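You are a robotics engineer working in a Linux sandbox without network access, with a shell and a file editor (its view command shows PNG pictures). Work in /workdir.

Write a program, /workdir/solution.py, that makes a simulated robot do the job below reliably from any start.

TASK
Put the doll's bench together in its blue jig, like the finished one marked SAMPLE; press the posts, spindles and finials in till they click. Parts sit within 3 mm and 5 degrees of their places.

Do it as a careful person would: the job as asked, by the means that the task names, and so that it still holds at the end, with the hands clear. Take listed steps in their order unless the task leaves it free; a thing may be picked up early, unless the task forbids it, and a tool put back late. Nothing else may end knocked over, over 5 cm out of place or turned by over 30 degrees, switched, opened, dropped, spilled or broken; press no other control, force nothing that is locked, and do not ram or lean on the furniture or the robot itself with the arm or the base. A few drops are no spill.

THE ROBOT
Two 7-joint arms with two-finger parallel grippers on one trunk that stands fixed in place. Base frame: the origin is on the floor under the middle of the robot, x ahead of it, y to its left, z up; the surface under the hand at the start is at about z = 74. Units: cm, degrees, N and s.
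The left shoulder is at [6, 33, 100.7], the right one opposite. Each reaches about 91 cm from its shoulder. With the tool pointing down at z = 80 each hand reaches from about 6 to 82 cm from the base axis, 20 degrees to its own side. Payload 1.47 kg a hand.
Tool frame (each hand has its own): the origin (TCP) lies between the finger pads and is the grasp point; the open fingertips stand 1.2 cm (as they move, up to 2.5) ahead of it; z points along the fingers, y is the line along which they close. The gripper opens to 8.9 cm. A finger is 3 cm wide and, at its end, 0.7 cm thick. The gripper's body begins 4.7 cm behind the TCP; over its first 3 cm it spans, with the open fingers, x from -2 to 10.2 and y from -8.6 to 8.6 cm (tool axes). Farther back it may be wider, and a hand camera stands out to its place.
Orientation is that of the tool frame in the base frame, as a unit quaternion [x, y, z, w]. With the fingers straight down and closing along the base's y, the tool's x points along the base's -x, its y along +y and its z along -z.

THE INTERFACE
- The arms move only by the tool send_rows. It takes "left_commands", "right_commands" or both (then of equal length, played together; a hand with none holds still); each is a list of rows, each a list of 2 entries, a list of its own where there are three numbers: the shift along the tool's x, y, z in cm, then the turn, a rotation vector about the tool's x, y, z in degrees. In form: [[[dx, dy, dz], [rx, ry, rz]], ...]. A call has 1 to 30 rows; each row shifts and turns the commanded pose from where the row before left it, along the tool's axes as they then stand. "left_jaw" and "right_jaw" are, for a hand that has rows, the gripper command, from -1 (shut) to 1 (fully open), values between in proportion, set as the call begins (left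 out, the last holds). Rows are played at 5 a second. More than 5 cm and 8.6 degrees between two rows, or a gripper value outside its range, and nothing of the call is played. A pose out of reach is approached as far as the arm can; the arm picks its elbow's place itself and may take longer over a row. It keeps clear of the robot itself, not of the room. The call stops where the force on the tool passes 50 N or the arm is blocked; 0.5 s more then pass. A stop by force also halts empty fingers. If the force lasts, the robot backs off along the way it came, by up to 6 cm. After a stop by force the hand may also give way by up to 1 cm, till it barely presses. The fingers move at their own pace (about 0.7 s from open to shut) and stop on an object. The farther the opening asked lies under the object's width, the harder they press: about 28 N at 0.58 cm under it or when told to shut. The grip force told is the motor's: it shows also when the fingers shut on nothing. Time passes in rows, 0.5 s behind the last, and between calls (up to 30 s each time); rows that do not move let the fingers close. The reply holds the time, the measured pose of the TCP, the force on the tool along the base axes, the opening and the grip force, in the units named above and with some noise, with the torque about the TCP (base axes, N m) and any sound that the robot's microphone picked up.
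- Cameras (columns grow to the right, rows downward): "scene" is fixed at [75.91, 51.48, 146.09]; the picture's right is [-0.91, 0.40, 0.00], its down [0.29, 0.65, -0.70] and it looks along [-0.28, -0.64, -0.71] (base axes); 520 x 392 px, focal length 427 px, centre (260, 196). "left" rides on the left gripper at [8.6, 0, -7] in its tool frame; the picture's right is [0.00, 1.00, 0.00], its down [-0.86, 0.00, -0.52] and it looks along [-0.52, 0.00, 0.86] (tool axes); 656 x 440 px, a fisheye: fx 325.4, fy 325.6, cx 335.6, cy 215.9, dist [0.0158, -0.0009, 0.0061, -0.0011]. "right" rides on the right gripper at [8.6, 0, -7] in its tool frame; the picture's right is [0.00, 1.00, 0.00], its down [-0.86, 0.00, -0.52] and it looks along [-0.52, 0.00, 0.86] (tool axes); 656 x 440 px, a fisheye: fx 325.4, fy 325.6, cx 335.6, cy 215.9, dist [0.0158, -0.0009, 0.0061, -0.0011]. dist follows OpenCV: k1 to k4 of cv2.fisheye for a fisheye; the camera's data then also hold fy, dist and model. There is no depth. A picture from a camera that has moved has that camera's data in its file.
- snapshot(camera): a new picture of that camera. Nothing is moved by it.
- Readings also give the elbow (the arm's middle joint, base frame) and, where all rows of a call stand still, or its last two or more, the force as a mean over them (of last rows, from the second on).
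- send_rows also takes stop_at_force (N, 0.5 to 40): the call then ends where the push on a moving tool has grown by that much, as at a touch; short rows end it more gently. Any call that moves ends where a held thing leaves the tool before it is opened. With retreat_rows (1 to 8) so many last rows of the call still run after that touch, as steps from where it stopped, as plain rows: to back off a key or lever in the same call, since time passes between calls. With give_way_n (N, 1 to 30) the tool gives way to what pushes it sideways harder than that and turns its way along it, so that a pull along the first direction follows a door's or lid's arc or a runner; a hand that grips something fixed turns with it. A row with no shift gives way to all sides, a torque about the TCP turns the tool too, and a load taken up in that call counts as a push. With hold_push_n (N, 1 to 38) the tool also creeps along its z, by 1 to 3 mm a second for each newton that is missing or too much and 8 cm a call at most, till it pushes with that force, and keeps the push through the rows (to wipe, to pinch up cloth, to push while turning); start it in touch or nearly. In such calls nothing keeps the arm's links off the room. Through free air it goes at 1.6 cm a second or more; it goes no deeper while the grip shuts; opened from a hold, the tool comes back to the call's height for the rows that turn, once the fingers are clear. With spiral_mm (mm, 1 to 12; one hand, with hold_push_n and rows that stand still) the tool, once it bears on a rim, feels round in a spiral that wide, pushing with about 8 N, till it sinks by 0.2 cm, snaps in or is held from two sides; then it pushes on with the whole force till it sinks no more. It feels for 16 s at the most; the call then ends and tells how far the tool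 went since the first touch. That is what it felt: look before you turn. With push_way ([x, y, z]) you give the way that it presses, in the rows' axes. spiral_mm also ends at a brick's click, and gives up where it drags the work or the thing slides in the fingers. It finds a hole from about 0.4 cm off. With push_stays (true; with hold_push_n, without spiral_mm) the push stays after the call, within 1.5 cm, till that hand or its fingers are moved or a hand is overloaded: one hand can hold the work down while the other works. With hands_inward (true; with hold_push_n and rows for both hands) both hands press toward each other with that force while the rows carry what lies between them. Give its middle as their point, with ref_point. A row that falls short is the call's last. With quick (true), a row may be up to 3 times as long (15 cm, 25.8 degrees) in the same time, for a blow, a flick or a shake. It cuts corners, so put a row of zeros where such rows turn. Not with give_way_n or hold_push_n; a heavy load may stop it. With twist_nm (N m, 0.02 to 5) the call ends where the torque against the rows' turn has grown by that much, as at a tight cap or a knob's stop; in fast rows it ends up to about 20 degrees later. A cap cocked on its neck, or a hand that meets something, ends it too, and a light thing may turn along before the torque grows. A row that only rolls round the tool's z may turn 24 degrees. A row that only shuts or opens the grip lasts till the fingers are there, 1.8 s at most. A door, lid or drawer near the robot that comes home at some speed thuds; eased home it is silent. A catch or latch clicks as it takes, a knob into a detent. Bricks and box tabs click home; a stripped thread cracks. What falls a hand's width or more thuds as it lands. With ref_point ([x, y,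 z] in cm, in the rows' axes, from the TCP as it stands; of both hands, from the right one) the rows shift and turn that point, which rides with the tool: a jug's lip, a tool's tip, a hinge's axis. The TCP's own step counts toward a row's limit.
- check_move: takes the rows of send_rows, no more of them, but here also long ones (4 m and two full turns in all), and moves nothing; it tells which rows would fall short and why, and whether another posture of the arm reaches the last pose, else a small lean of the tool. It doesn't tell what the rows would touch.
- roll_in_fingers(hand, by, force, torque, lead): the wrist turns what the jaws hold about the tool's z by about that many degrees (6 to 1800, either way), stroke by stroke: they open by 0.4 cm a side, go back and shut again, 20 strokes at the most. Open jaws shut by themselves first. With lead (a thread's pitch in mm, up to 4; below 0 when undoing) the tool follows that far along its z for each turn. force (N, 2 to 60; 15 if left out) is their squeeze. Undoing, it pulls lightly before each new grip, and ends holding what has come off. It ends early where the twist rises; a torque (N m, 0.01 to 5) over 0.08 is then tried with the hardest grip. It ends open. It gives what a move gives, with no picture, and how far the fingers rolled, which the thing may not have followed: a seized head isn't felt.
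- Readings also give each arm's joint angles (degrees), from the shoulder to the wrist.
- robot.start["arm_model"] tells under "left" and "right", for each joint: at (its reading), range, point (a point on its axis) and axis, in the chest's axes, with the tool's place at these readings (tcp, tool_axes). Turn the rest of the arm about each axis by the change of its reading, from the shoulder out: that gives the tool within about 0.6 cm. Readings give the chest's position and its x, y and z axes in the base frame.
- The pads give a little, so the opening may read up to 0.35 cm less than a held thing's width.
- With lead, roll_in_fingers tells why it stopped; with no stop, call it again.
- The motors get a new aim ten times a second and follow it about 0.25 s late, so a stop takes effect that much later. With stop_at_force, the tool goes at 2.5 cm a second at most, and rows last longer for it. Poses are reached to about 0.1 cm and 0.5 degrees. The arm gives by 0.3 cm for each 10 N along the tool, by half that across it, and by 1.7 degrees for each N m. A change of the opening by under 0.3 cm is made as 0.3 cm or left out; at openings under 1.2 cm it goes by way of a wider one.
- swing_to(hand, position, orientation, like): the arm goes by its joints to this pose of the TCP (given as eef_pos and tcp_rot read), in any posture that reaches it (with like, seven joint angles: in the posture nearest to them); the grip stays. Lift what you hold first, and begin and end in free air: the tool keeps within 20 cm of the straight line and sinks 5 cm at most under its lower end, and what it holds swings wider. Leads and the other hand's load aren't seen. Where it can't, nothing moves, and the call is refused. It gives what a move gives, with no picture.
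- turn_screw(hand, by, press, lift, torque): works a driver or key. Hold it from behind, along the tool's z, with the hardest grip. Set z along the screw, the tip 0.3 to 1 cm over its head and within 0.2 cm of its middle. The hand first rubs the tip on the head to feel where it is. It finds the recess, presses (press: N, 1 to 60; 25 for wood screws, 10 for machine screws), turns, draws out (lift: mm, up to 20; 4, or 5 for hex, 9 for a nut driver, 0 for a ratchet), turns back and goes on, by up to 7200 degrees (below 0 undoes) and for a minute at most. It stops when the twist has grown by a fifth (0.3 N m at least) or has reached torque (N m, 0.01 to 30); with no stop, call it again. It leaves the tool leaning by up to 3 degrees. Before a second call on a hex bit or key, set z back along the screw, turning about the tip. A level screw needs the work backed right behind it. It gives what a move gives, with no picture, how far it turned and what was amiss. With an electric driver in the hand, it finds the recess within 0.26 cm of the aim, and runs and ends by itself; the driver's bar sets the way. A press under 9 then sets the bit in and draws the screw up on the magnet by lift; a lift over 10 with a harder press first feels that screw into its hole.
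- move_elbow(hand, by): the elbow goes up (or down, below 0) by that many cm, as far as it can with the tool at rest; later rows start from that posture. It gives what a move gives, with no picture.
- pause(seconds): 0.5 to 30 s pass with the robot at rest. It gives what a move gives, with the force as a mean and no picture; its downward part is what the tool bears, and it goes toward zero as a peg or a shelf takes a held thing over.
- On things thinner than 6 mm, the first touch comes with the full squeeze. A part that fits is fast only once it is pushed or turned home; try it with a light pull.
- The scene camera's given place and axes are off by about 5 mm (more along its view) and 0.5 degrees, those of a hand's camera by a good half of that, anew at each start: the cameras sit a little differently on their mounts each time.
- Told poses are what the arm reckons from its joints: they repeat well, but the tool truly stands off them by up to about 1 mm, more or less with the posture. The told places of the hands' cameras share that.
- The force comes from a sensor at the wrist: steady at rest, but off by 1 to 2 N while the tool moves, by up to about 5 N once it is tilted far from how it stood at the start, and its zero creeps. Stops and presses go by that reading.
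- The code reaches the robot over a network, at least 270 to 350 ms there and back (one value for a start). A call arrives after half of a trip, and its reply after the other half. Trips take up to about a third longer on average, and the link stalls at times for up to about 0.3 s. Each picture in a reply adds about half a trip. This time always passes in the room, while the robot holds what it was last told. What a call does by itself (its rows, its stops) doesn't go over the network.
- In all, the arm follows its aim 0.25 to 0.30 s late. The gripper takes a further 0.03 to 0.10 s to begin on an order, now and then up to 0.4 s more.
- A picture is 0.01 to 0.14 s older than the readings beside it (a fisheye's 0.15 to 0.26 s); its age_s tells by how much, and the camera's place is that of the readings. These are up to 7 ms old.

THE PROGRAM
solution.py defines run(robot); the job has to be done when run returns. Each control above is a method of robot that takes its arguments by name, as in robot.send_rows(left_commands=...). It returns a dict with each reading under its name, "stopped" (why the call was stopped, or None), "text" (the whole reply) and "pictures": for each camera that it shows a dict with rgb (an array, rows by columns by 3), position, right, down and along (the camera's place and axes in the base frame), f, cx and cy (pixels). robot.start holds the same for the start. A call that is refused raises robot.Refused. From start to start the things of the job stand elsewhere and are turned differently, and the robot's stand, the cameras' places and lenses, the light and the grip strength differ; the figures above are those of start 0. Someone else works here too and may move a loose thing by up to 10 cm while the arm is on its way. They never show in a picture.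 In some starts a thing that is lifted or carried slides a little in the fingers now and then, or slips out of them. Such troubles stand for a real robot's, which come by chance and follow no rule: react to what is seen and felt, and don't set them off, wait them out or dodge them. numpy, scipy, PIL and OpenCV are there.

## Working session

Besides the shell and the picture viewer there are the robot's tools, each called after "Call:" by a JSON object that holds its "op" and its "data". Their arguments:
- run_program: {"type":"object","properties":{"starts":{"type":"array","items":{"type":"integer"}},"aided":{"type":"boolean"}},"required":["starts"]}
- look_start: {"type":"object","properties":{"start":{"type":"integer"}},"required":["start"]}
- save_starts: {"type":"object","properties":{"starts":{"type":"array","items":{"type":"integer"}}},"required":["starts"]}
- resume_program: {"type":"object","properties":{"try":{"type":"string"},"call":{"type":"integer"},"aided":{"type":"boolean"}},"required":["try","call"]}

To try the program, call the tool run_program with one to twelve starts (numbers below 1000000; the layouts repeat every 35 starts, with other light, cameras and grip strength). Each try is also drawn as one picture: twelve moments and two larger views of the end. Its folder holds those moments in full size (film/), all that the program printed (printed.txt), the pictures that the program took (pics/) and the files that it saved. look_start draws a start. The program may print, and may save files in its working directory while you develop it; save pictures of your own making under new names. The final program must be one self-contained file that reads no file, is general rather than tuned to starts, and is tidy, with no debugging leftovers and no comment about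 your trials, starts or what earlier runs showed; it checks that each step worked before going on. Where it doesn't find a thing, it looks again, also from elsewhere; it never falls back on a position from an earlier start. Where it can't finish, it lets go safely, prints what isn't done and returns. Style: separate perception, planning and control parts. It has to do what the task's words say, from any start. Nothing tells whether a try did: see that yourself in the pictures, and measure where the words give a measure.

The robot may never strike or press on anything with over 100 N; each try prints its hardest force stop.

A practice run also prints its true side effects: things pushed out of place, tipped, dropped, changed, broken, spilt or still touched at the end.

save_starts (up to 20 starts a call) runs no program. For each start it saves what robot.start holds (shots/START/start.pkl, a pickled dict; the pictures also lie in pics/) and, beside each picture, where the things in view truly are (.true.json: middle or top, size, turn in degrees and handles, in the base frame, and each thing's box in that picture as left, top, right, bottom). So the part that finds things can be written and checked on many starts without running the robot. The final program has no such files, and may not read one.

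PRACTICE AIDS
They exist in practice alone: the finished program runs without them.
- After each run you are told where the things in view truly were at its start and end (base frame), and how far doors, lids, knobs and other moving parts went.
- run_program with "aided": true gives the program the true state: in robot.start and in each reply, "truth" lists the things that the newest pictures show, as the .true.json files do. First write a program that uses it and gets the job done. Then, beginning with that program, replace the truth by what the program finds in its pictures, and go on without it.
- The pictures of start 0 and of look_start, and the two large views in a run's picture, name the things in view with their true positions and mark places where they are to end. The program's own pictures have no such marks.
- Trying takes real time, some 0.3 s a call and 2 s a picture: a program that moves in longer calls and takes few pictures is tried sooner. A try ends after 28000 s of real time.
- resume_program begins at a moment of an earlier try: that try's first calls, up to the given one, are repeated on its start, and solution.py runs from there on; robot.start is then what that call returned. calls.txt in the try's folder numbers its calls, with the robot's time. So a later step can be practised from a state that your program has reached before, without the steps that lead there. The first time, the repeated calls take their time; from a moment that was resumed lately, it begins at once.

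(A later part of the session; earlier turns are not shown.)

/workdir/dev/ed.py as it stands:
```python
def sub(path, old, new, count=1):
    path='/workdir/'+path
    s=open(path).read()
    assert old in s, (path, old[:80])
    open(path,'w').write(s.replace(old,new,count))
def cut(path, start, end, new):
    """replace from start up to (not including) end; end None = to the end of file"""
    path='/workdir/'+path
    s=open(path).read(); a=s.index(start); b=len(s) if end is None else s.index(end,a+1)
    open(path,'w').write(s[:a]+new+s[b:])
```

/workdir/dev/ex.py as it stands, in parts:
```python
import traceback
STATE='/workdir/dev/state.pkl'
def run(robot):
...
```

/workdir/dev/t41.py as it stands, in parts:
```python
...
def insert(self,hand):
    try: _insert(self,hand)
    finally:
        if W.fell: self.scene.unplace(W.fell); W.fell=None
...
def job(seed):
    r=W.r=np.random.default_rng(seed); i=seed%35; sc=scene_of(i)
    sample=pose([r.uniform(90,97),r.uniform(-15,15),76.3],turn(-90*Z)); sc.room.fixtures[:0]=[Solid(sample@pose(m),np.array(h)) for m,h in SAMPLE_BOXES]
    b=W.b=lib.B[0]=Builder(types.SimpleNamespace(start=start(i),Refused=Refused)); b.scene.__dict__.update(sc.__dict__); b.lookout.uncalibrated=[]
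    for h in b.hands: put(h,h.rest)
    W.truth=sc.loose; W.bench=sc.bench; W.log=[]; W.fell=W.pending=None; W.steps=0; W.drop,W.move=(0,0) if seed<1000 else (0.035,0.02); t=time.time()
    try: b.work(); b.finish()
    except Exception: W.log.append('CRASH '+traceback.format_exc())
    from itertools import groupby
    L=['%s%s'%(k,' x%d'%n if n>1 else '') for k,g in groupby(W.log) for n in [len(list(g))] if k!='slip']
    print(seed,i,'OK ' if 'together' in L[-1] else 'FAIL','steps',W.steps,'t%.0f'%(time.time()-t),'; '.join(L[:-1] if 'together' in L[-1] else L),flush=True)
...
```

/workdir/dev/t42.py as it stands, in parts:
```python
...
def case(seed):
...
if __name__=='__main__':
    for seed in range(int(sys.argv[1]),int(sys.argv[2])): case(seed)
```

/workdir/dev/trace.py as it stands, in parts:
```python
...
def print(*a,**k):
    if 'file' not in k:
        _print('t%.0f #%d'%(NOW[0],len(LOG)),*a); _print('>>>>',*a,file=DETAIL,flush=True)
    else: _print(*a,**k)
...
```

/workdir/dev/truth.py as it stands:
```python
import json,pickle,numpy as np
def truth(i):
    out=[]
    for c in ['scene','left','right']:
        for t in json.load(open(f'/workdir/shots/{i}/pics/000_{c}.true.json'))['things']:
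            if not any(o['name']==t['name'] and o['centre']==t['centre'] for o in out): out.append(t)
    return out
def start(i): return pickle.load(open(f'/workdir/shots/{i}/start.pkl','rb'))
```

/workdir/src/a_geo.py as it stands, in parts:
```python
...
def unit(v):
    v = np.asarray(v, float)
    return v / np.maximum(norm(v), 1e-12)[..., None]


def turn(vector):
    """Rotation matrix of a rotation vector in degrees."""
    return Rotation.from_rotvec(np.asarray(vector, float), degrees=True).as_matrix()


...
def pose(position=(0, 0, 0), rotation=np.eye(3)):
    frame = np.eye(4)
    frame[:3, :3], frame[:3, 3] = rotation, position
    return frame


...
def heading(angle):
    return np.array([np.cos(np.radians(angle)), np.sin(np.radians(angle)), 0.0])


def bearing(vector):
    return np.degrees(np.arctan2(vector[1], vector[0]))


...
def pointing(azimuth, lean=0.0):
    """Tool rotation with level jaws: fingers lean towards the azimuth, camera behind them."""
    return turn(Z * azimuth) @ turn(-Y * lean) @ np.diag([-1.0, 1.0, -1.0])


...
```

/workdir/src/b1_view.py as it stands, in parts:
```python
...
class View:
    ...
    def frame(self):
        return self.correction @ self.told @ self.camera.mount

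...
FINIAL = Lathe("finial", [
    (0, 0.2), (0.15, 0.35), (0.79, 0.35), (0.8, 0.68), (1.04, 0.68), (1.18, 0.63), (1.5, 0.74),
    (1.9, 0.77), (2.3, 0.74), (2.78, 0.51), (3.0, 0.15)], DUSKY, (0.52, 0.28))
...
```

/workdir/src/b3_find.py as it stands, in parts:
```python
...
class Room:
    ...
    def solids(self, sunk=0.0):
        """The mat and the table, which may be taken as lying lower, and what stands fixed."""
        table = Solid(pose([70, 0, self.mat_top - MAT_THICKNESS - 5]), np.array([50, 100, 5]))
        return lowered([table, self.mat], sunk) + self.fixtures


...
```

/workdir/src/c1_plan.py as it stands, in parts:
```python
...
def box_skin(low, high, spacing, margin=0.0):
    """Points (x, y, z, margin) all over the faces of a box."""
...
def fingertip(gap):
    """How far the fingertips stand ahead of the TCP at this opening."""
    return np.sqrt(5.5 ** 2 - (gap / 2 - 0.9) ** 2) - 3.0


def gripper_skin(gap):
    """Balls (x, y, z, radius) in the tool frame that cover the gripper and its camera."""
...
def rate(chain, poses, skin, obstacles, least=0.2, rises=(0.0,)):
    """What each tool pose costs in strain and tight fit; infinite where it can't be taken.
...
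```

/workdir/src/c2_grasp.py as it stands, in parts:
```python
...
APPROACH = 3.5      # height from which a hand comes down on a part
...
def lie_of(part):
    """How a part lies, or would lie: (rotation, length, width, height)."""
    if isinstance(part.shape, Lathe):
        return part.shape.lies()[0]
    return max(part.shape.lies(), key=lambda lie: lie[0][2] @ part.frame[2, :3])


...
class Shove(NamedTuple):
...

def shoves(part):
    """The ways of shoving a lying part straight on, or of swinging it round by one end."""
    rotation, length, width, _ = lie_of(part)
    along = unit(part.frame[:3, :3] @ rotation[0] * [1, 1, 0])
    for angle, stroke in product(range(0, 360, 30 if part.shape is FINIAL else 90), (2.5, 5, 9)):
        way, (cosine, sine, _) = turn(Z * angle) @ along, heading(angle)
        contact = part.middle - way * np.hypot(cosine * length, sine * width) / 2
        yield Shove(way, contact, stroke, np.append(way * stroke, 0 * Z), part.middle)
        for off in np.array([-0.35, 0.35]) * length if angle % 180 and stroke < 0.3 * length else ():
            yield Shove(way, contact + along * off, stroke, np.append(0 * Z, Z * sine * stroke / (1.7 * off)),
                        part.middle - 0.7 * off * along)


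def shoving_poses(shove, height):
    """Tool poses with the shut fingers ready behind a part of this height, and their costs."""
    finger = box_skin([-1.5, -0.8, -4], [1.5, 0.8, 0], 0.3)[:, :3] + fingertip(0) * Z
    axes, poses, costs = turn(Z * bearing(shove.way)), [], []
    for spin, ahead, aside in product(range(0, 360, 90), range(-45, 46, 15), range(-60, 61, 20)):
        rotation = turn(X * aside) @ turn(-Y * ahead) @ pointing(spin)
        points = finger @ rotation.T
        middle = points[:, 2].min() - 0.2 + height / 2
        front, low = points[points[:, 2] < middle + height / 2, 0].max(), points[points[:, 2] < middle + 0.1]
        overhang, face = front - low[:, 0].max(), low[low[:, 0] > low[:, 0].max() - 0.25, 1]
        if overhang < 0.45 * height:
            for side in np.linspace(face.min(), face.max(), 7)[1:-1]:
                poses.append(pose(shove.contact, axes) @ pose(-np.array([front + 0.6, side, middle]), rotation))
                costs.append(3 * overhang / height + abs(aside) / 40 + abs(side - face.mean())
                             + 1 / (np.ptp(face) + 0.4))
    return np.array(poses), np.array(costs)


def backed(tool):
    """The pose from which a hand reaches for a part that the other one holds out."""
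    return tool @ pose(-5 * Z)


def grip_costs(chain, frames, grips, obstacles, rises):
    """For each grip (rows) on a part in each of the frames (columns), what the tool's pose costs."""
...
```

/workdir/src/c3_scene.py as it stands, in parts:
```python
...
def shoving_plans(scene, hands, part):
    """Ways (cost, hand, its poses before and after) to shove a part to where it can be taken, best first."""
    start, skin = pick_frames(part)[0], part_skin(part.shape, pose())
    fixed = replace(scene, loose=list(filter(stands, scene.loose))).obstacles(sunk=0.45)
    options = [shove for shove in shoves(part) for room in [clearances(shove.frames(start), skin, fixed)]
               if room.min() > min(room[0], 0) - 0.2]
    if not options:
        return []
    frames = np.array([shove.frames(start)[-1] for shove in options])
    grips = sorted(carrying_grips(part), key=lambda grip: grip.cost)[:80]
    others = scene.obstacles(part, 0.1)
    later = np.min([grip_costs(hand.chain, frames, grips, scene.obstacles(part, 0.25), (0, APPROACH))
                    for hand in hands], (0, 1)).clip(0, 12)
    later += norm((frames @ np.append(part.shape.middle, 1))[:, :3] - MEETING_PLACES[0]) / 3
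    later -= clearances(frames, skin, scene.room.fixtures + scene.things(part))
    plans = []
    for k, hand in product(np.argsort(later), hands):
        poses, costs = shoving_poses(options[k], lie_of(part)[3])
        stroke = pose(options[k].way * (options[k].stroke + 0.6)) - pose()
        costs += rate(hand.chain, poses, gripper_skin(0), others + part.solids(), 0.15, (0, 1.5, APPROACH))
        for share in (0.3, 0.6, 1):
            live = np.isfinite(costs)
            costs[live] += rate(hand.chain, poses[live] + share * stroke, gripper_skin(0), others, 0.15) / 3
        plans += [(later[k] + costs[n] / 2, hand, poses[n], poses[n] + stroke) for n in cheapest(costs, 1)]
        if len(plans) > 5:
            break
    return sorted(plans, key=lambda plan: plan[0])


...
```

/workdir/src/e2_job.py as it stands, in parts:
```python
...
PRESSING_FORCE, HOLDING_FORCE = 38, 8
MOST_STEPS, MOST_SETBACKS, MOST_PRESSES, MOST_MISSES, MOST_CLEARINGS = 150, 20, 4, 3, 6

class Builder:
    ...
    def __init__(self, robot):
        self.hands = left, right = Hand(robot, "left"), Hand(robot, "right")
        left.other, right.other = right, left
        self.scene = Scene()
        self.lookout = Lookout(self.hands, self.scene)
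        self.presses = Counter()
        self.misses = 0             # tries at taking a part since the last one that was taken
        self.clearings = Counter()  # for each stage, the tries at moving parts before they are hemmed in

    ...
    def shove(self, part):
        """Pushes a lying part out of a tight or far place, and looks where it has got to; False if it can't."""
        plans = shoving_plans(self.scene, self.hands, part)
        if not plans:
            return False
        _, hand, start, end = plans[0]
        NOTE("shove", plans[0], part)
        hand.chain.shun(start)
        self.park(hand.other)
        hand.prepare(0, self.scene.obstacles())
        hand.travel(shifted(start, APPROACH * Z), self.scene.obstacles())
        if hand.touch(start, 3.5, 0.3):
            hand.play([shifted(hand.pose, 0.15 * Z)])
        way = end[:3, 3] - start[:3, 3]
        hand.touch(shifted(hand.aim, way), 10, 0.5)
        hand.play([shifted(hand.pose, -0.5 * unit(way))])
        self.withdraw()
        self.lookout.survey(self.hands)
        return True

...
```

```bash
cd /workdir && cat /tmp/a.txt /tmp/b.txt | grep FAIL | grep -v "holding" | awk '{print $1}' | tr '\n' ' ' > /tmp/fails.txt; wc -w /tmp/fails.txt; cp -r src bak/src_32; cat > /tmp/e.py <<'EOF'
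import sys; sys.path.insert(0,'/workdir/dev')
from ed import *
cut('src/c2_grasp.py','def shoves(part):','def backed(tool):','''def shoves(part):
    """The ways of shoving a lying part more or less straight on, or of swinging it round by one end."""
    rotation, length, width, _ = lie_of(part)
    along = unit(part.frame[:3, :3] @ rotation[0] * [1, 1, 0])
    angles = range(0, 360, 30) if part.shape is FINIAL else (-20, 0, 20, 90, 160, 180, 200, 270)
    for angle, stroke in product(angles, (2.5, 5, 9)):
        way, (cosine, sine, _) = turn(Z * angle) @ along, heading(angle)
        if part.shape is FINIAL or angle % 90 == 0:
            contact = part.middle - way * np.hypot(cosine * length, sine * width) / 2
        else:
            contact = part.middle - along * np.sign(cosine) * length / 2 - way * abs(sine) * width / 2
        yield Shove(way, contact, stroke, np.append(way * stroke, 0 * Z), part.middle)
        for off in np.array([-0.35, 0.35]) * length if angle % 180 == 90 and stroke < 0.6 * length else ():
            yield Shove(way, contact + along * off, stroke,
                        np.append(0 * Z, Z * np.arctan(sine * stroke / (1.7 * off))), part.middle - 0.7 * off * along)


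@lru_cache
def shoving_poses(height):
    """Tool poses with the shut fingers ready to push along x on a part of this height at the origin, and costs."""
    finger = box_skin([-1.5, -0.8, -4], [1.5, 0.8, 0], 0.3)[:, :3] + fingertip(0) * Z
    poses, costs = [], []
    for spin, ahead, aside in product(range(0, 360, 15), range(-45, 61, 15), range(-60, 61, 10)):
        rotation = turn(X * aside) @ turn(-Y * ahead) @ pointing(spin)
        points = finger @ rotation.T
        middle = points[:, 2].min() - 0.2 + height / 2
        front, low = points[points[:, 2] < middle + height / 2, 0].max(), points[points[:, 2] < middle + 0.1]
        overhang, face = front - low[:, 0].max(), low[low[:, 0] > low[:, 0].max() - 0.25, 1]
        if overhang < 0.45 * height:
            for side in np.linspace(face.min(), face.max(), 3 + int(1.4 * np.ptp(face)))[1:-1]:
                poses.append(pose(-np.array([front + 0.6, side, middle]), rotation))
                costs.append(3 * overhang / height + abs(aside) / 40 + abs(side - face.mean())
                             + 1 / (np.ptp(face) + 0.4) + abs((spin + 45) % 90 - 45) / 15)
    return np.array(poses), np.array(costs)


''')
sub('src/c3_scene.py','''        poses, costs = shoving_poses(options[k], lie_of(part)[3])
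        stroke = pose(options[k].way * (options[k].stroke + 0.6)) - pose()
        costs += rate(hand.chain, poses, gripper_skin(0), others + part.solids(), 0.15, (0, 1.5, APPROACH))
''','''        poses, costs = shoving_poses(lie_of(part)[3])
        poses = pose(options[k].contact, turn(Z * bearing(options[k].way))) @ poses
        stroke = pose(options[k].way * (options[k].stroke + 0.6)) - pose()
        costs = costs + rate(hand.chain, poses, gripper_skin(0), others + part.solids(), 0.15, (0, 1.5, APPROACH))
''')
sub('dev/t42.py',"    for seed in range(int(sys.argv[1]),int(sys.argv[2])): case(seed)","    for seed in eval(sys.argv[1]): case(int(seed))")
EOF
python3 /tmp/e.py; cd dev; export OMP_NUM_THREADS=1; (timeout 570 python3 t42.py "open('/tmp/fails.txt').read().split()[::2]" > /tmp/c.txt 2>&1 &  timeout 570 python3 t42.py "open('/tmp/fails.txt').read().split()[1::2]" > /tmp/d.txt 2>&1; wait); cat /tmp/c.txt /tmp/d.txt | cut -c1-170
```

```text
45 /tmp/fails.txt
0 29 FAIL spindle 2 [67.9 -4.2] rel [6.2 5.4] 176 t26 no spindle was found that can be got at; no spindle was found that can be got at; no spindle was found that can be g
8 25 FAIL post 1 [63.7 16. ] rel [-14.    1.2] 94 t27 no post was found that can be got at; no post was found that can be got at; no post was found that can be got at; no
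15 32 OK spindle 4 [56.6 -0.5] rel [ 2.5 -5.9] -171 t5 [shove]
25 17 FAIL spindle 0 [78.4 10.4] rel [-3.9  7.2] 177 t25 [shove]; [shove]
28 23 OK post 1 [74.  15.5] rel [-8.5  6.5] 13 t7 [shove]; [shove]
35 3 FAIL spindle 2 [75.6  2. ] rel [0.6 7.3] 15 t22 no spindle was found that can be got at; no spindle was found that can be got at; no spindle was found that can be go
41 23 FAIL spindle 4 [75.8  2.9] rel [4.1 8.3] 147 t12 no spindle was found that can be got at; no spindle was found that can be got at; no spindle was found that can be 
51 13 OK spindle 3 [61.2  7.4] rel [-0.4 -6.3] 15 t11 [shove]; [shove]
58 17 OK post 1 [81.1 -9.8] rel [16.3  4.3] -86 t6 [shove]; [shove]
66 32 FAIL spindle 2 [68.7  7. ] rel [-5.   6.2] -7 t36 [shove]; [shove]; [shove]; no spindle was found that can be got at; no spindle was found that can be got at; no sp
71 33 OK spindle 1 [68.9 16.6] rel [-4.6  6.4] 163 t8 [shove]; [shove]
86 33 FAIL spindle 1 [68.9 10.3] rel [1.7 6.4] -15 t30 [shove]; [shove]; no spindle was found that can be got at; no spindle was found that can be got at; no spindle was 
206 18 FAIL spindle 4 [74.  -1.4] rel [2.4 8.3] -145 t15 [shove]; no spindle was found that can be got at; no spindle was found that can be got at; no spindle was found t
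221 12 OK spindle 3 [ 76.7 -11.1] rel [3.1 9.2] -10 t13 [shove]; [shove]; [shove]
233 3 FAIL post 1 [77.3 -4.4] rel [7.2 7.5] 21 t12 no post was found that can be got at; no post was found that can be got at; no post was found that can be got at; no po
246 24 OK spindle 1 [71.4  0.7] rel [9.5 8. ] -31 t4 [shove]
251 3 FAIL spindle 2 [78.2  0.5] rel [2.7 9.6] -124 t19 no spindle was found that can be got at; no spindle was found that can be got at; no spindle was found that can be
256 15 FAIL spindle 1 [68.5 -4.4] rel [6.4 6. ] 3 t29 [shove]; no spindle was found that can be got at; no spindle was found that can be got at; no spindle was found that
266 13 OK spindle 1 [61.7  2.8] rel [ 4.2 -5.8] 172 t7 [shove]; [shove]
271 34 FAIL spindle 1 [68.2  0.1] rel [-8.1  5.7] 1 t31 [shove]; [shove]; [shove]; [shove]; no spindle was found that can be got at
279 20 OK crest rail 0 [77.6  7.5] rel [ 4.5 10.1] 15 t5 [shove]
290 9 FAIL spindle 3 [75.7 -7.4] rel [4.4 8.2] -157 t24 [shove]; [shove]; no spindle was found that can be got at; no spindle was found that can be got at; no spindle was
307 33 OK finial 1 [68.7 14.7] rel [-2.7  6.2] 111 t13 no finial was found that can be got at; [shove]
5 23 FAIL spindle 1 [77.4  2.4] rel [4.6 9.9] 34 t37 [shove]; [shove]; no spindle was found that can be got at; no spindle was found that can be got at; no spindle was fo
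11 4 OK spindle 0 [ 56.  -10.7] rel [ 2.7 -6.5] 164 t11 [shove]; [shove]
16 18 FAIL spindle 3 [75.6 -1.8] rel [2.9 9.8] -148 t47 [shove]; [shove]; no spindle was found that can be got at; [shove]; [shove]; [shove]; [shove]; no spindle was foun
26 30 FAIL spindle 4 [68.9  4.2] rel [-2.2  6.4] -17 t26 [shove]; [shove]; [shove]; no spindle was found that can be got at; no spindle was found that can be got at; no s
30 3 FAIL spindle 3 [77.  -3.6] rel [6.3 7.4] 161 t20 [shove]; no spindle was found that can be got at; no spindle was found that can be got at; no spindle was found that
37 5 OK finial 1 [63.5 19.5] rel [-13.7   0.3] -99 t12 [shove]; [shove]
46 17 FAIL spindle 4 [79.6 10.6] rel [-3.7  8.5] 172 t20 [shove]; [shove]; [shove]; [shove]; no spindle was found that can be got at; no spindle was found that can be got
56 12 FAIL spindle 1 [73.7 -8.4] rel [0.4 6.2] -171 t22 no spindle was found that can be got at; no spindle was found that can be got at; no spindle was found that can be
61 14 FAIL spindle 1 [74.8  9.5] rel [-2.5  7.3] -174 t29 no spindle was found that can be got at; no spindle was found that can be got at; no spindle was found that can 
70 22 FAIL spindle 3 [75.4  1.3] rel [9.9 6.1] 11 t16 [shove]; no spindle was found that can be got at; no spindle was found that can be got at; no spindle was found that
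75 23 FAIL spindle 1 [77.   6.5] rel [0.5 9.5] -138 t25 no spindle was found that can be got at; no spindle was found that can be got at; no spindle was found that can be
87 21 FAIL finial 1 [69.1 -2.2] rel [-5.8  6.6] 110 t26 [shove]; no finial was found that can be got at; no finial was found that can be got at; no finial was found that 
210 9 FAIL spindle 2 [77.1 -2.1] rel [-0.9  9.6] -66 t34 [shove]; [shove]; [shove]; [shove]; [shove]; [shove]; [shove]; [shove]
231 7 FAIL spindle 2 [ 75.9 -10.8] rel [2.8 8.4] 14 t54 [shove]; [shove]; [shove]; [shove]; [shove]; [shove]; [shove]; [shove]; [shove]; [shove]; [shove]; [shove]; [shove
236 18 OK spindle 1 [72.1  7.6] rel [-6.7  7.1] -176 t26 [shove]; [shove]; [shove]; [shove]; [shove]; [shove]; [shove]; [shove]; [shove]
250 13 FAIL spindle 0 [73.5  1.7] rel [5.3 6. ] 175 t23 no spindle was found that can be got at; no spindle was found that can be got at
253 20 FAIL post 1 [75.8  2.5] rel [9.5 8.3] 147 t13 no post was found that can be got at; no post was found that can be got at; no post was found that can be got at; no 
260 33 OK spindle 2 [69.1 15. ] rel [-3.   6.6] -10 t5 [shove]
270 20 OK spindle 0 [74.9 19.5] rel [-7.5  7.4] 152 t29 [shove]; [shove]; [shove]; [shove]; no way was found for the left hand; [shove]; [shove]; [shove]
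275 7 FAIL spindle 4 [73.6 -6.9] rel [-1.1  6.1] -16 t10 no spindle was found that can be got at; no spindle was found that can be got at; no spindle was found that can b
280 13 OK spindle 4 [69.4 19.8] rel [-12.8   1.9] 85 t4 [shove]
296 3 FAIL spindle 4 [74.4  1.6] rel [0.7 6.1] -6 t11 no spindle was found that can be got at; no spindle was found that can be got at; no spindle was found that can be g
```

```bash
cd /workdir && cat > /tmp/e.py <<'EOF'
import sys; sys.path.insert(0,'/workdir/dev')
from ed import *
sub('src/e2_job.py','MOST_STEPS, MOST_SETBACKS, MOST_PRESSES, MOST_MISSES, MOST_CLEARINGS = 150, 20, 4, 3, 6','''MOST_STEPS, MOST_SETBACKS, MOST_SHOVES = 150, 20, 16        # in all
MOST_PRESSES, MOST_MISSES, MOST_CLEARINGS = 4, 3, 6         # for one part or stage''')
sub('src/e2_job.py','''        self.presses = Counter()
''','''        self.presses = Counter()
        self.shoves = 0
''')
sub('src/e2_job.py','''        plans = shoving_plans(self.scene, self.hands, part)
        if not plans:
            return False
''','''        plans = self.shoves < MOST_SHOVES and shoving_plans(self.scene, self.hands, part)
        if not plans:
            return False
        self.shoves += 1
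''')
sub('dev/t41.py',"sample=pose([r.uniform(90,97),","sample=pose([max(r.uniform(90,97),12+max(p.middle[0] for p in sc.loose)),")
EOF
python3 /tmp/e.py; cd dev; export OMP_NUM_THREADS=1; (python3 t41.py 0 35 > /tmp/a.txt 2>&1 &  python3 t41.py 1000 1030 > /tmp/b.txt 2>&1; wait); cat /tmp/a.txt /tmp/b.txt | cut -c1-600
```

```text
Still running in the background as job /tmp/bash_jobs.1000/16fe24c1b989 (pid 2786).
```

```bash
sleep 420; cat /tmp/a.txt /tmp/b.txt | cut -c1-500
```

```text
0 0 OK  steps 48 t36 
1 1 OK  steps 48 t37 
2 2 OK  steps 46 t38 
3 3 OK  steps 50 t45 
4 4 OK  steps 48 t38 
5 5 OK  steps 46 t34 
6 6 OK  steps 50 t55 
7 7 OK  steps 46 t28 
8 8 OK  steps 50 t58 
9 9 OK  steps 50 t47 
10 10 OK  steps 46 t25 
11 11 OK  steps 48 t44 
12 12 OK  steps 50 t38 
13 13 OK  steps 50 t48 
14 14 OK  steps 46 t31 
15 15 OK  steps 48 t49 
16 16 OK  steps 50 t54 [shove] x2
17 17 OK  steps 46 t31 
18 18 OK  steps 46 t30 
19 19 OK  steps 48 t50 
20 20 OK  steps 46 t33 
21 21 OK  steps 50 t51 
22 22 OK  steps 52 t45 
23 23 OK  steps 50 t42 
24 24 OK  steps 50 t52 
25 25 OK  steps 46 t42 
26 26 OK  steps 48 t48 
27 27 OK  steps 48 t45 
28 28 OK  steps 48 t43 
29 29 OK  steps 46 t41 
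30 30 OK  steps 46 t43 
31 31 OK  steps 48 t41 
32 32 OK  steps 46 t38 
33 33 OK  steps 46 t39 
34 34 OK  steps 46 t36 
1000 20 OK  steps 47 t28 [move finial [ 51.7 -15.2  75.3] @9]; [move crest rail [79.9 -9.6 76.3] @10]; the crest rail is no longer where it was seen 
1001 21 OK  steps 54 t43 [drop post [59.1 13.8 75.8]]; [drop finial [ 61.6 -28.2  75.8]]
1002 22 OK  steps 59 t52 [move finial [ 76.8 -29.2  75.8] @0]; [drop finial [59.4 15.6 75.8]]; [drop finial [65.  26.4 75.8]]; no free place was found for the finial
1003 23 OK  steps 77 t81 [drop leg [ 65.3 -10.4  75.8]]; [drop spindle [58.9 18.2 75.6]]; [drop spindle [59.4 17.8 75.6]]; [drop spindle [66.  23.4 75.6]]; [drop finial [77.4 19.3 75.8]]; [drop finial [68.5 -6.4 75.8]]; no free place was found for the finial; [shove]; [drop finial [78.4 -2.6 75.8]]; no free place was found for the finial
1004 24 OK  steps 54 t49 [drop crest rail [81.5 11.1 76.2]]; no free place was found for the crest rail
1005 25 OK  steps 46 t39 
1006 26 OK  steps 53 t53 [drop post [71.1 -6.5 75.7]]; [shove]
1007 27 FAIL steps 73 t164 [drop seat [50.6  7.9 75.8]]; [drop crest rail [54.  10.9 75.8]]; [drop finial [62.7 -2.8 75.8]]; [drop finial [62.3 25.  75.8]]; [shove]; no finial was found that can be got at x16; Not done: finial not in place
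1008 28 OK  steps 49 t46 [move crest rail [ 79.8 -18.1  76.3] @4]; [move crest rail [ 80.9 -23.7  76.2] @6]; the crest rail is no longer where it was seen 
1009 29 OK  steps 53 t49 [move crest rail [72.7 20.4 76.3] @8]; [move finial [40.9 11.1 74.8] @8]; [drop spindle [72.9  2.1 75.6]]; [drop crest rail [52.2 -3.2 75.8]]
1010 30 FAIL steps 54 t110 [drop spindle [68.7  4.8 75.6]]; [shove]; no spindle was found that can be got at x6; [move finial [ 79.3 -34.5  75.8] @11]; no spindle was found that can be got at x13; Not done: spindle not in place, crest rail not in place, finial not in place, finial not in place
1011 31 OK  steps 56 t55 [move finial [78.7 14.1 75.8] @8]; [drop spindle [53.6 16.8 75.6]]; [move crest rail [77.7 27.4 76.3] @9]; [move finial [71.1 15.  75.8] @12]; [drop finial [73.8 19.2 75.8]]
1012 32 OK  steps 56 t47 [drop spindle [61.8 17.7 75.6]]; [drop spindle [52.   2.2 75.6]]; [move crest rail [72.  -6.  76.3] @8]; no free place was found for the crest rail; [move finial [ 45.4 -19.5  74.8] @13]
1013 33 OK  steps 51 t41 [drop leg [69.  12.1 75.8]]; [shove]; [drop finial [69.2 14.9 75.8]]; [move finial [70.3 14.9 75.8] @14]
1014 34 OK  steps 66 t85 [drop leg [ 54.7 -20.7  75.8]]; [drop spindle [68.9 -6.8 75.6]]; [shove]; no spindle was found that can be got at x9; [move spindle [70.7 -0.1 75.6] @11]
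1015 0 OK  steps 57 t54 [drop leg [72.3 -7.2 75.8]]; [drop seat [52.5 -4.2 75.8]]; [drop crest rail [ 53.9 -15.9  75.8]]
1016 1 OK  steps 48 t44 [move crest rail [77.5  8.3 76.3] @3]
1017 2 OK  steps 48 t43 [move crest rail [75.6  9.6 76.3] @11]
1018 3 OK  steps 80 t163 [drop spindle [80.4  7.1 75.6]]; [shove]; [drop finial [74.7  7.3 75.8]]; [shove] x4; no finial was found that can be got at x3; [move finial [77.1 -2.  75.8] @14]; no finial was found that can be got at x14; [move finial [79.9 -8.9 75.8] @14]
1019 4 OK  steps 61 t59 [drop post [56.8 -1.8 75.8]]; [shove]; [drop spindle [72.4  5.4 75.6]]; [move finial [ 55.7 -19.3  75.8] @9]; [drop spindle [ 74.  -14.1  75.6]]
1020 5 OK  steps 46 t35 [move seat [47.   6.8 75.7] @3]
1021 6 OK  steps 56 t59 [drop spindle [ 56.6 -11.6  75.6]]; [drop finial [76.6 -7.8 75.8]]
1022 7 OK  steps 54 t34 [move crest rail [81.  -9.1 76.3] @8]; [drop spindle [ 77.  -13.9  75.6]]; [drop spindle [ 56.6 -15.1  75.6]]; [move finial [ 60.7 -44.   75.8] @14]
1023 8 OK  steps 53 t49 [move crest rail [75.9 11.9 76.3] @8]; [drop finial [70.  12.6 75.8]]; no free place was found for the finial
1024 9 FAIL steps 69 t101 [drop spindle [78.3 -1.8 75.6]]; [shove] x16; no spindle was found that can be got at x19; Not done: spindle not in place, crest rail not in place, finial not in place, finial not in place
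```

```bash
cd /workdir/dev; export OMP_NUM_THREADS=1; sleep 100; tail -n 5 /tmp/b.txt | cut -c1-400; (python3 t41.py 16 17 v > /tmp/c.txt 2>&1 &  python3 t41.py 1007 1008 v > /tmp/d.txt 2>&1; wait); grep "crest\|SHOVE\|PUT\|>>>" /tmp/c.txt; grep "finial\|SHOVE\|PUT\|>>>" /tmp/d.txt | head -30 | cut -c1-200; grep -h "crest\|SHOVE\|^SURVEY" ../runs/027_start121/detail.txt ../runs/026_start86/detail.txt | cut -c1-220; python3 -c "
from truth import *
for t in truth(16):
    if 'rail' in t['name'] or 'jig' in t['name']: print(t)"
```

```text
1023 8 OK  steps 53 t49 [move crest rail [75.9 11.9 76.3] @8]; [drop finial [70.  12.6 75.8]]; no free place was found for the finial
1024 9 FAIL steps 69 t101 [drop spindle [78.3 -1.8 75.6]]; [shove] x16; no spindle was found that can be got at x19; Not done: spindle not in place, crest rail not in place, finial not in place, finial not in place
1025 10 OK  steps 46 t26 [move crest rail [ 48.7 -21.2  76.3] @3]; [move finial [ 61.  -18.9  75.8] @4]
1026 11 OK  steps 52 t45 [drop spindle [69.7  7.4 75.6]]; [move crest rail [ 81.3 -13.8  76.2] @10]
1027 12 OK  steps 50 t38 [move crest rail [41.9  2.  75.3] @8]
PICK t0 ('crest rail', 'right', array([84.1, -7.7, 74.8]), 'cost 11.9 lean 47', None)
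SHOVE crest rail [84.1 -7.6 74.8] right cost 25.5 lean 30 [ 82.4 -20.6  77. ] [-0.5  3.1  0. ]
SHOVE crest rail [84.  -5.2 75.2] right cost 25.3 lean 30 [ 81.9 -19.   77.1] [-1.   5.5  0. ]
PICK t0 ('crest rail', 'right', array([83.2, -0.2, 75.2]), 'cost 7.5 lean 43', None)
PICK t0 ('crest rail', 'right', array([83.2, -0.3, 75.4]), 'cost 7.4 lean 43', None)
>>>> The bench is put together.
>>>> Setback: slip
>>>> Setback: slip
PICK t0 ('finial', 'right', array([ 64.2, -20.7,  75.7]), 'cost 1.3 lean 1', 14)
PICK t0 ('finial', 'right', array([ 64.4, -20.9,  75.8]), 'cost 1.2 lean 1', 14)
>>>> Setback: slip
PICK t0 ('finial', 'right', array([58.4, -9. , 75.7]), 'cost 1.5 lean 1', None)
PICK t0 ('finial', 'right', array([58.3, -9.1, 75.8]), 'cost 1.4 lean 0', None)
PUT [42.    1.5  74.77] yaw -90.0 tilt 90.0 1.6
PICK t0 ('finial', 'left', array([42. ,  0. , 74.8]), 'cost 0.9 lean 0', 13)
PICK t0 ('finial', 'left', array([42. ,  0. , 74.8]), 'cost 0.9 lean 0', 13)
>>>> Setback: slip
PICK t0 ('finial', 'right', array([62.7, -2.8, 75.7]), 'cost 4.8 lean 45', None)
PICK t0 ('finial', 'right', array([62.7, -2.8, 75.8]), 'cost 4.8 lean 46', None)
PUT [40.5   0.   74.77] yaw 0.0 tilt 90.0 1.8
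PICK t0 ('finial', 'right', array([42. ,  0. , 74.8]), 'cost 0.9 lean 0', 14)
PICK t0 ('finial', 'right', array([42. , -0. , 74.7]), 'cost 0.9 lean 0', 14)
SHOVE finial [62.4 25.  75.7] left cost 28.5 lean 45 [58.2 26.5 77.7] [ 3.1 -0.3  0. ]
>>>> Setback: no finial was found that can be got at
>>>> Setback: no finial was found that can be got at
>>>> Setback: no finial was found that can be got at
>>>> Setback: no finial was found that can be got at
>>>> Setback: no finial was found that can be got at
>>>> Setback: no finial was found that can be got at
>>>> Setback: no finial was found that can be got at
>>>> Setback: no finial was found that can be got at
>>>> Setback: no finial was found that can be got at
>>>> Setback: no finial was found that can be got at
>>>> Setback: no finial was found that can be got at
>>>> Setback: no finial was found that can be got at
>>>> Setback: no finial was found that can be got at
SURVEY jig [62.52  1.93 76.71] yaw -90.1 tilt 0.0 mat [64.4  2.2] [84.1 33.1] racks [([95.0, -0.0], [26.4, 10.4]), ([95.0, -0.0], [23.4, 6.2]), ([91.0, -1.0], [12.0, 1.2]), ([68.0, -24.0], [19.6, 2.0]), ([55.0, 28.0], [1
SURVEY jig [62.55  1.95 76.78] yaw -90.1 tilt 0.1 mat [64.4  2.2] [84.1 33.1] racks [([95.0, -0.0], [26.4, 10.4]), ([95.0, -0.0], [23.4, 6.2]), ([91.0, -1.0], [12.0, 1.2]), ([68.0, -24.0], [19.6, 2.0]), ([55.0, 28.0], [1
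SURVEY jig [62.56  1.96 76.77] yaw -90.1 tilt 0.2 mat [64.4  2.2] [84.1 33.1] racks [([95.0, -0.0], [26.4, 10.4]), ([95.0, -0.0], [23.4, 6.2]), ([91.0, -1.0], [12.0, 1.2]), ([68.0, -24.0], [19.6, 2.0]), ([55.0, 28.0], [1
SURVEY jig [62.57  1.95 76.78] yaw -90.1 tilt 0.3 mat [64.4  2.2] [84.1 33.1] racks [([95.0, -0.0], [26.4, 10.4]), ([95.0, -0.0], [23.4, 6.2]), ([91.0, -1.0], [12.0, 1.2]), ([68.0, -24.0], [19.6, 2.0]), ([55.0, 28.0], [1
SURVEY jig [62.66  1.89 76.83] yaw -90.1 tilt 0.3 mat [64.4  2.2] [84.1 33.1] racks [([95.0, -0.0], [26.4, 10.4]), ([95.0, -0.0], [23.4, 6.2]), ([91.0, -1.0], [12.0, 1.2]), ([68.0, -24.0], [19.6, 2.0]), ([55.0, 28.0], [1
SURVEY jig [62.67  1.88 76.79] yaw -90.0 tilt 0.3 mat [64.4  2.2] [84.1 33.1] racks [([95.0, -0.0], [26.4, 10.4]), ([95.0, -0.0], [23.4, 6.2]), ([91.0, -1.0], [12.0, 1.2]), ([68.0, -24.0], [19.6, 2.0]), ([55.0, 28.0], [1
SURVEY jig [62.56  1.96 76.74] yaw -90.2 tilt 0.1 mat [64.4  2.2] [84.1 33.1] racks [([95.0, -0.0], [26.4, 10.4]), ([95.0, -0.0], [23.4, 6.2]), ([91.0, -1.0], [12.0, 1.2]), ([68.0, -24.0], [19.6, 2.0]), ([55.0, 28.0], [1
SURVEY jig [62.64  1.89 76.79] yaw -89.9 tilt 0.2 mat [64.4  2.2] [84.1 33.1] racks [([95.0, -0.0], [26.4, 10.4]), ([95.0, -0.0], [23.4, 6.2]), ([91.0, -1.0], [12.0, 1.2]), ([68.0, -24.0], [19.6, 2.0]), ([55.0, 28.0], [1
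SURVEY jig [62.64  1.9  76.78] yaw -90.0 tilt 0.1 mat [64.4  2.2] [84.1 33.1] racks [([95.0, -0.0], [26.4, 10.4]), ([95.0, -0.0], [23.4, 6.2]), ([91.0, -1.0], [12.0, 1.2]), ([68.0, -24.0], [19.6, 2.0]), ([55.0, 28.0], [1
SURVEY jig [62.66  1.91 76.81] yaw -90.0 tilt 0.3 mat [64.4  2.2] [84.1 33.1] racks [([95.0, -0.0], [26.4, 10.4]), ([95.0, -0.0], [23.4, 6.2]), ([91.0, -1.0], [12.0, 1.2]), ([68.0, -24.0], [19.6, 2.0]), ([55.0, 28.0], [1
SURVEY jig [62.63  1.9  76.79] yaw -90.1 tilt 0.2 mat [64.4  2.2] [84.1 33.1] racks [([95.0, -0.0], [26.4, 10.4]), ([95.0, -0.0], [23.4, 6.2]), ([91.0, -1.0], [12.0, 1.2]), ([68.0, -24.0], [19.6, 2.0]), ([55.0, 28.0], [1
SURVEY jig [62.56  1.96 76.75] yaw -90.1 tilt 0.1 mat [64.4  2.2] [84.1 33.1] racks [([95.0, -0.0], [26.4, 10.4]), ([95.0, -0.0], [23.4, 6.2]), ([91.0, -1.0], [12.0, 1.2]), ([68.0, -24.0], [19.6, 2.0]), ([55.0, 28.0], [1
SURVEY jig [62.65  1.88 76.77] yaw -90.0 tilt 0.3 mat [64.4  2.2] [84.1 33.1] racks [([95.0, -0.0], [26.4, 10.4]), ([95.0, -0.0], [23.4, 6.2]), ([91.0, -1.0], [12.0, 1.2]), ([68.0, -24.0], [19.6, 2.0]), ([55.0, 28.0], [1
SURVEY jig [62.66  1.9  76.8 ] yaw -89.9 tilt 0.4 mat [64.4  2.2] [84.1 33.1] racks [([95.0, -0.0], [26.4, 10.4]), ([95.0, -0.0], [23.4, 6.2]), ([91.0, -1.0], [12.0, 1.2]), ([68.0, -24.0], [19.6, 2.0]), ([55.0, 28.0], [1
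SURVEY jig [62.55  1.96 76.75] yaw -90.1 tilt 0.1 mat [64.4  2.2] [84.1 33.1] racks [([95.0, -0.0], [26.4, 10.4]), ([95.0, -0.0], [23.4, 6.2]), ([91.0, -1.0], [12.0, 1.2]), ([68.0, -24.0], [19.6, 2.0]), ([55.0, 28.0], [1
SURVEY jig [62.65  1.88 76.77] yaw -89.9 tilt 0.2 mat [64.4  2.2] [84.1 33.1] racks [([95.0, -0.0], [26.4, 10.4]), ([95.0, -0.0], [23.4, 6.2]), ([91.0, -1.0], [12.0, 1.2]), ([68.0, -24.0], [19.6, 2.0]), ([55.0, 28.0], [1
SURVEY jig [62.65  1.89 76.81] yaw -90.0 tilt 0.2 mat [64.4  2.2] [84.1 33.1] racks [([95.0, -0.0], [26.4, 10.4]), ([95.0, -0.0], [23.4, 6.2]), ([91.0, -1.0], [12.0, 1.2]), ([68.0, -24.0], [19.6, 2.0]), ([55.0, 28.0], [1
SURVEY jig [62.64  1.88 76.79] yaw -90.0 tilt 0.3 mat [64.4  2.2] [84.1 33.1] racks [([95.0, -0.0], [26.4, 10.4]), ([95.0, -0.0], [23.4, 6.2]), ([91.0, -1.0], [12.0, 1.2]), ([68.0, -24.0], [19.6, 2.0]), ([55.0, 28.0], [1
SURVEY jig [62.64  1.89 76.79] yaw -90.0 tilt 0.3 mat [64.4  2.2] [84.1 33.1] racks [([95.0, -0.0], [26.4, 10.4]), ([95.0, -0.0], [23.4, 6.2]), ([91.0, -1.0], [12.0, 1.2]), ([68.0, -24.0], [19.6, 2.0]), ([55.0, 28.0], [1
SURVEY jig [62.55  1.98 76.72] yaw -90.2 tilt 0.2 mat [64.4  2.2] [84.1 33.1] racks [([95.0, -0.0], [26.4, 10.4]), ([95.0, -0.0], [23.4, 6.2]), ([91.0, -1.0], [12.0, 1.2]), ([68.0, -24.0], [19.6, 2.0]), ([55.0, 28.0], [1
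SURVEY jig [62.62  1.86 76.73] yaw -90.1 tilt 0.2 mat [64.4  2.2] [84.1 33.1] racks [([95.0, -0.0], [26.4, 10.4]), ([95.0, -0.0], [23.4, 6.2]), ([91.0, -1.0], [12.0, 1.2]), ([68.0, -24.0], [19.6, 2.0]), ([55.0, 28.0], [1
>>>> Not done: seat not in place, post not in place, post not in place, spindle not in place, spindle not in place, spindle not in place, spindle not in place, spindle not in place, crest rail not in place, finial not in
SURVEY jig [62.49  1.93 76.71] yaw -90.2 tilt 0.1 mat [64.4  2.2] [83.1 32.1] racks [([95.0, -0.0], [26.4, 10.4]), ([95.0, -0.0], [23.4, 6.2]), ([68.0, -24.0], [19.6, 2.0]), ([55.0, 28.0], [16.2, 2.5]), ([68.0, 28.0], [8
SURVEY jig [62.5   1.94 76.72] yaw -90.1 tilt 0.1 mat [64.4  2.2] [83.1 32.1] racks [([95.0, -0.0], [26.4, 10.4]), ([95.0, -0.0], [23.4, 6.2]), ([68.0, -24.0], [19.6, 2.0]), ([55.0, 28.0], [16.2, 2.5]), ([68.0, 28.0], [8
SURVEY jig [62.49  1.94 76.73] yaw -90.2 tilt 0.2 mat [64.4  2.2] [83.1 32.1] racks [([95.0, -0.0], [26.4, 10.4]), ([95.0, -0.0], [23.4, 6.2]), ([68.0, -24.0], [19.6, 2.0]), ([55.0, 28.0], [16.2, 2.5]), ([68.0, 28.0], [8
SURVEY jig [62.48  2.   76.73] yaw -90.1 tilt 0.0 mat [64.4  2.2] [83.1 32.1] racks [([95.0, -0.0], [26.4, 10.4]), ([95.0, -0.0], [23.4, 6.2]), ([68.0, -24.0], [19.6, 2.0]), ([55.0, 28.0], [16.2, 2.5]), ([68.0, 28.0], [8
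SURVEY jig [62.48  1.97 76.78] yaw -90.0 tilt 0.2 mat [64.4  2.2] [83.1 32.1] racks [([95.0, -0.0], [26.4, 10.4]), ([95.0, -0.0], [23.4, 6.2]), ([68.0, -24.0], [19.6, 2.0]), ([55.0, 28.0], [16.2, 2.5]), ([68.0, 28.0], [8
SURVEY jig [62.46  1.96 76.78] yaw -90.0 tilt 0.3 mat [64.4  2.2] [83.1 32.1] racks [([95.0, -0.0], [26.4, 10.4]), ([95.0, -0.0], [23.4, 6.2]), ([68.0, -24.0], [19.6, 2.0]), ([55.0, 28.0], [16.2, 2.5]), ([68.0, 28.0], [8
SURVEY jig [62.48  1.98 76.75] yaw -90.2 tilt 0.2 mat [64.4  2.2] [83.1 32.1] racks [([95.0, -0.0], [26.4, 10.4]), ([95.0, -0.0], [23.4, 6.2]), ([68.0, -24.0], [19.6, 2.0]), ([55.0, 28.0], [16.2, 2.5]), ([68.0, 28.0], [8
SURVEY jig [62.46  1.97 76.73] yaw -90.1 tilt 0.3 mat [64.4  2.2] [83.1 32.1] racks [([95.0, -0.0], [26.4, 10.4]), ([95.0, -0.0], [23.4, 6.2]), ([68.0, -24.0], [19.6, 2.0]), ([55.0, 28.0], [16.2, 2.5]), ([68.0, 28.0], [8
SURVEY jig [62.46  1.98 76.71] yaw -90.0 tilt 0.1 mat [64.4  2.2] [83.1 32.1] racks [([95.0, -0.0], [26.4, 10.4]), ([95.0, -0.0], [23.4, 6.2]), ([68.0, -24.0], [19.6, 2.0]), ([55.0, 28.0], [16.2, 2.5]), ([68.0, 28.0], [8
SURVEY jig [62.44  1.97 76.77] yaw -90.1 tilt 0.3 mat [64.4  2.2] [83.1 32.1] racks [([95.0, -0.0], [26.4, 10.4]), ([95.0, -0.0], [23.4, 6.2]), ([68.0, -24.0], [19.6, 2.0]), ([55.0, 28.0], [16.2, 2.5]), ([68.0, 28.0], [8
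SURVEY jig [62.46  1.98 76.74] yaw -90.1 tilt 0.2 mat [64.4  2.2] [83.1 32.1] racks [([95.0, -0.0], [26.4, 10.4]), ([95.0, -0.0], [23.4, 6.2]), ([68.0, -24.0], [19.6, 2.0]), ([55.0, 28.0], [16.2, 2.5]), ([68.0, 28.0], [8
SURVEY jig [62.48  1.98 76.73] yaw -90.2 tilt 0.2 mat [64.4  2.2] [83.1 32.1] racks [([95.0, -0.0], [26.4, 10.4]), ([95.0, -0.0], [23.4, 6.2]), ([68.0, -24.0], [19.6, 2.0]), ([55.0, 28.0], [16.2, 2.5]), ([68.0, 28.0], [8
SURVEY jig [62.45  1.97 76.75] yaw -90.1 tilt 0.2 mat [64.4  2.2] [83.1 32.1] racks [([95.0, -0.0], [26.4, 10.4]), ([95.0, -0.0], [23.4, 6.2]), ([68.0, -24.0], [19.6, 2.0]), ([55.0, 28.0], [16.2, 2.5]), ([68.0, 28.0], [8
SURVEY jig [62.46  1.99 76.76] yaw -90.0 tilt 0.2 mat [64.4  2.2] [83.1 32.1] racks [([95.0, -0.0], [26.4, 10.4]), ([95.0, -0.0], [23.4, 6.2]), ([68.0, -24.0], [19.6, 2.0]), ([55.0, 28.0], [16.2, 2.5]), ([68.0, 28.0], [8
SURVEY jig [62.47  1.94 76.77] yaw -90.2 tilt 0.1 mat [64.4  2.2] [83.1 32.1] racks [([95.0, -0.0], [26.4, 10.4]), ([95.0, -0.0], [23.4, 6.2]), ([68.0, -24.0], [19.6, 2.0]), ([55.0, 28.0], [16.2, 2.5]), ([68.0, 28.0], [8
SURVEY jig [62.47  1.98 76.8 ] yaw -90.1 tilt 0.3 mat [64.4  2.2] [83.1 32.1] racks [([95.0, -0.0], [26.4, 10.4]), ([95.0, -0.0], [23.4, 6.2]), ([68.0, -24.0], [19.6, 2.0]), ([55.0, 28.0], [16.2, 2.5]), ([68.0, 28.0], [8
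SURVEY jig [62.47  1.98 76.78] yaw -90.1 tilt 0.2 mat [64.4  2.2] [83.1 32.1] racks [([95.0, -0.0], [26.4, 10.4]), ([95.0, -0.0], [23.4, 6.2]), ([68.0, -24.0], [19.6, 2.0]), ([55.0, 28.0], [16.2, 2.5]), ([68.0, 28.0], [8
SURVEY jig [62.45  1.95 76.76] yaw -90.0 tilt 0.1 mat [64.4  2.2] [83.1 32.1] racks [([95.0, -0.0], [26.4, 10.4]), ([95.0, -0.0], [23.4, 6.2]), ([68.0, -24.0], [19.6, 2.0]), ([55.0, 28.0], [16.2, 2.5]), ([68.0, 28.0], [8
SURVEY jig [62.48  1.96 76.71] yaw -90.0 tilt 0.1 mat [64.4  2.2] [83.1 32.1] racks [([95.0, -0.0], [26.4, 10.4]), ([95.0, -0.0], [23.4, 6.2]), ([68.0, -24.0], [19.6, 2.0]), ([55.0, 28.0], [16.2, 2.5]), ([68.0, 28.0], [8
SURVEY jig [62.49  1.96 76.75] yaw -90.3 tilt 0.1 mat [64.4  2.2] [83.1 32.1] racks [([95.0, -0.0], [26.4, 10.4]), ([95.0, -0.0], [23.4, 6.2]), ([68.0, -24.0], [19.6, 2.0]), ([55.0, 28.0], [16.2, 2.5]), ([68.0, 28.0], [8
SURVEY jig [62.47  2.   76.75] yaw -90.1 tilt 0.3 mat [64.4  2.2] [83.1 32.1] racks [([95.0, -0.0], [26.4, 10.4]), ([95.0, -0.0], [23.4, 6.2]), ([68.0, -24.0], [19.6, 2.0]), ([55.0, 28.0], [16.2, 2.5]), ([68.0, 28.0], [8
SURVEY jig [62.48  1.98 76.81] yaw -90.0 tilt 0.2 mat [64.4  2.2] [83.1 32.1] racks [([95.0, -0.0], [26.4, 10.4]), ([95.0, -0.0], [23.4, 6.2]), ([68.0, -24.0], [19.6, 2.0]), ([55.0, 28.0], [16.2, 2.5]), ([68.0, 28.0], [8
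SURVEY jig [62.5   1.97 76.76] yaw -90.2 tilt 0.4 mat [64.4  2.2] [83.1 32.1] racks [([95.0, -0.0], [26.4, 10.4]), ([95.0, -0.0], [23.4, 6.2]), ([68.0, -24.0], [19.6, 2.0]), ([55.0, 28.0], [16.2, 2.5]), ([68.0, 28.0], [8
SURVEY jig [62.45  1.97 76.76] yaw -90.0 tilt 0.3 mat [64.4  2.2] [83.1 32.1] racks [([95.0, -0.0], [26.4, 10.4]), ([95.0, -0.0], [23.4, 6.2]), ([68.0, -24.0], [19.6, 2.0]), ([55.0, 28.0], [16.2, 2.5]), ([68.0, 28.0], [8
SURVEY jig [62.45  1.97 76.77] yaw -90.0 tilt 0.1 mat [64.4  2.2] [83.1 32.1] racks [([95.0, -0.0], [26.4, 10.4]), ([95.0, -0.0], [23.4, 6.2]), ([68.0, -24.0], [19.6, 2.0]), ([55.0, 28.0], [16.2, 2.5]), ([68.0, 28.0], [8
SURVEY jig [62.47  1.96 76.76] yaw -90.1 tilt 0.2 mat [64.4  2.2] [83.1 32.1] racks [([95.0, -0.0], [26.4, 10.4]), ([95.0, -0.0], [23.4, 6.2]), ([68.0, -24.0], [19.6, 2.0]), ([55.0, 28.0], [16.2, 2.5]), ([68.0, 28.0], [8
SURVEY jig [62.46  1.98 76.73] yaw -90.0 tilt 0.1 mat [64.4  2.2] [83.1 32.1] racks [([95.0, -0.0], [26.4, 10.4]), ([95.0, -0.0], [23.4, 6.2]), ([68.0, -24.0], [19.6, 2.0]), ([55.0, 28.0], [16.2, 2.5]), ([68.0, 28.0], [8
SURVEY jig [62.48  1.98 76.77] yaw -90.1 tilt 0.2 mat [64.4  2.2] [83.1 32.1] racks [([95.0, -0.0], [26.4, 10.4]), ([95.0, -0.0], [23.4, 6.2]), ([68.0, -24.0], [19.6, 2.0]), ([55.0, 28.0], [16.2, 2.5]), ([68.0, 28.0], [8
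SURVEY jig [62.46  1.97 76.74] yaw -90.1 tilt 0.3 mat [64.4  2.2] [83.1 32.1] racks [([95.0, -0.0], [26.4, 10.4]), ([95.0, -0.0], [23.4, 6.2]), ([68.0, -24.0], [19.6, 2.0]), ([55.0, 28.0], [16.2, 2.5]), ([68.0, 28.0], [8
SURVEY jig [62.52  2.01 76.86] yaw -90.1 tilt 0.3 mat [64.4  2.2] [83.1 32.1] racks [([95.0, -0.0], [26.4, 10.4]), ([95.0, -0.0], [23.4, 6.2]), ([68.0, -24.0], [19.6, 2.0]), ([55.0, 28.0], [16.2, 2.5]), ([68.0, 28.0], [8
SURVEY jig [62.49  1.94 76.77] yaw -90.2 tilt 0.4 mat [64.4  2.2] [83.1 32.1] racks [([95.0, -0.0], [26.4, 10.4]), ([95.0, -0.0], [23.4, 6.2]), ([68.0, -24.0], [19.6, 2.0]), ([55.0, 28.0], [16.2, 2.5]), ([68.0, 28.0], [8
>>>> Not done: leg not in place, seat not in place, post not in place, post not in place, spindle not in place, spindle not in place, spindle not in place, spindle not in place, spindle not in place, crest rail not in pl
{'name': 'blue leg jig', 'centre': [62.5, 2.0, 76.7], 'size': [24.0, 9.0, 3.4], 'yaw': -90.0, 'tilt': 0, 'foot_top_z': [75.0, 78.4], 'box': [255, 170, 293, 254]}
{'name': 'crest rail', 'centre': [84.1, -7.6, 74.8], 'size': [22.6, 1.6, 2.6], 'yaw': 80.0, 'tilt': 90, 'foot_top_z': [74.0, 75.6], 'box': [351, 210, 371, 291]}
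```

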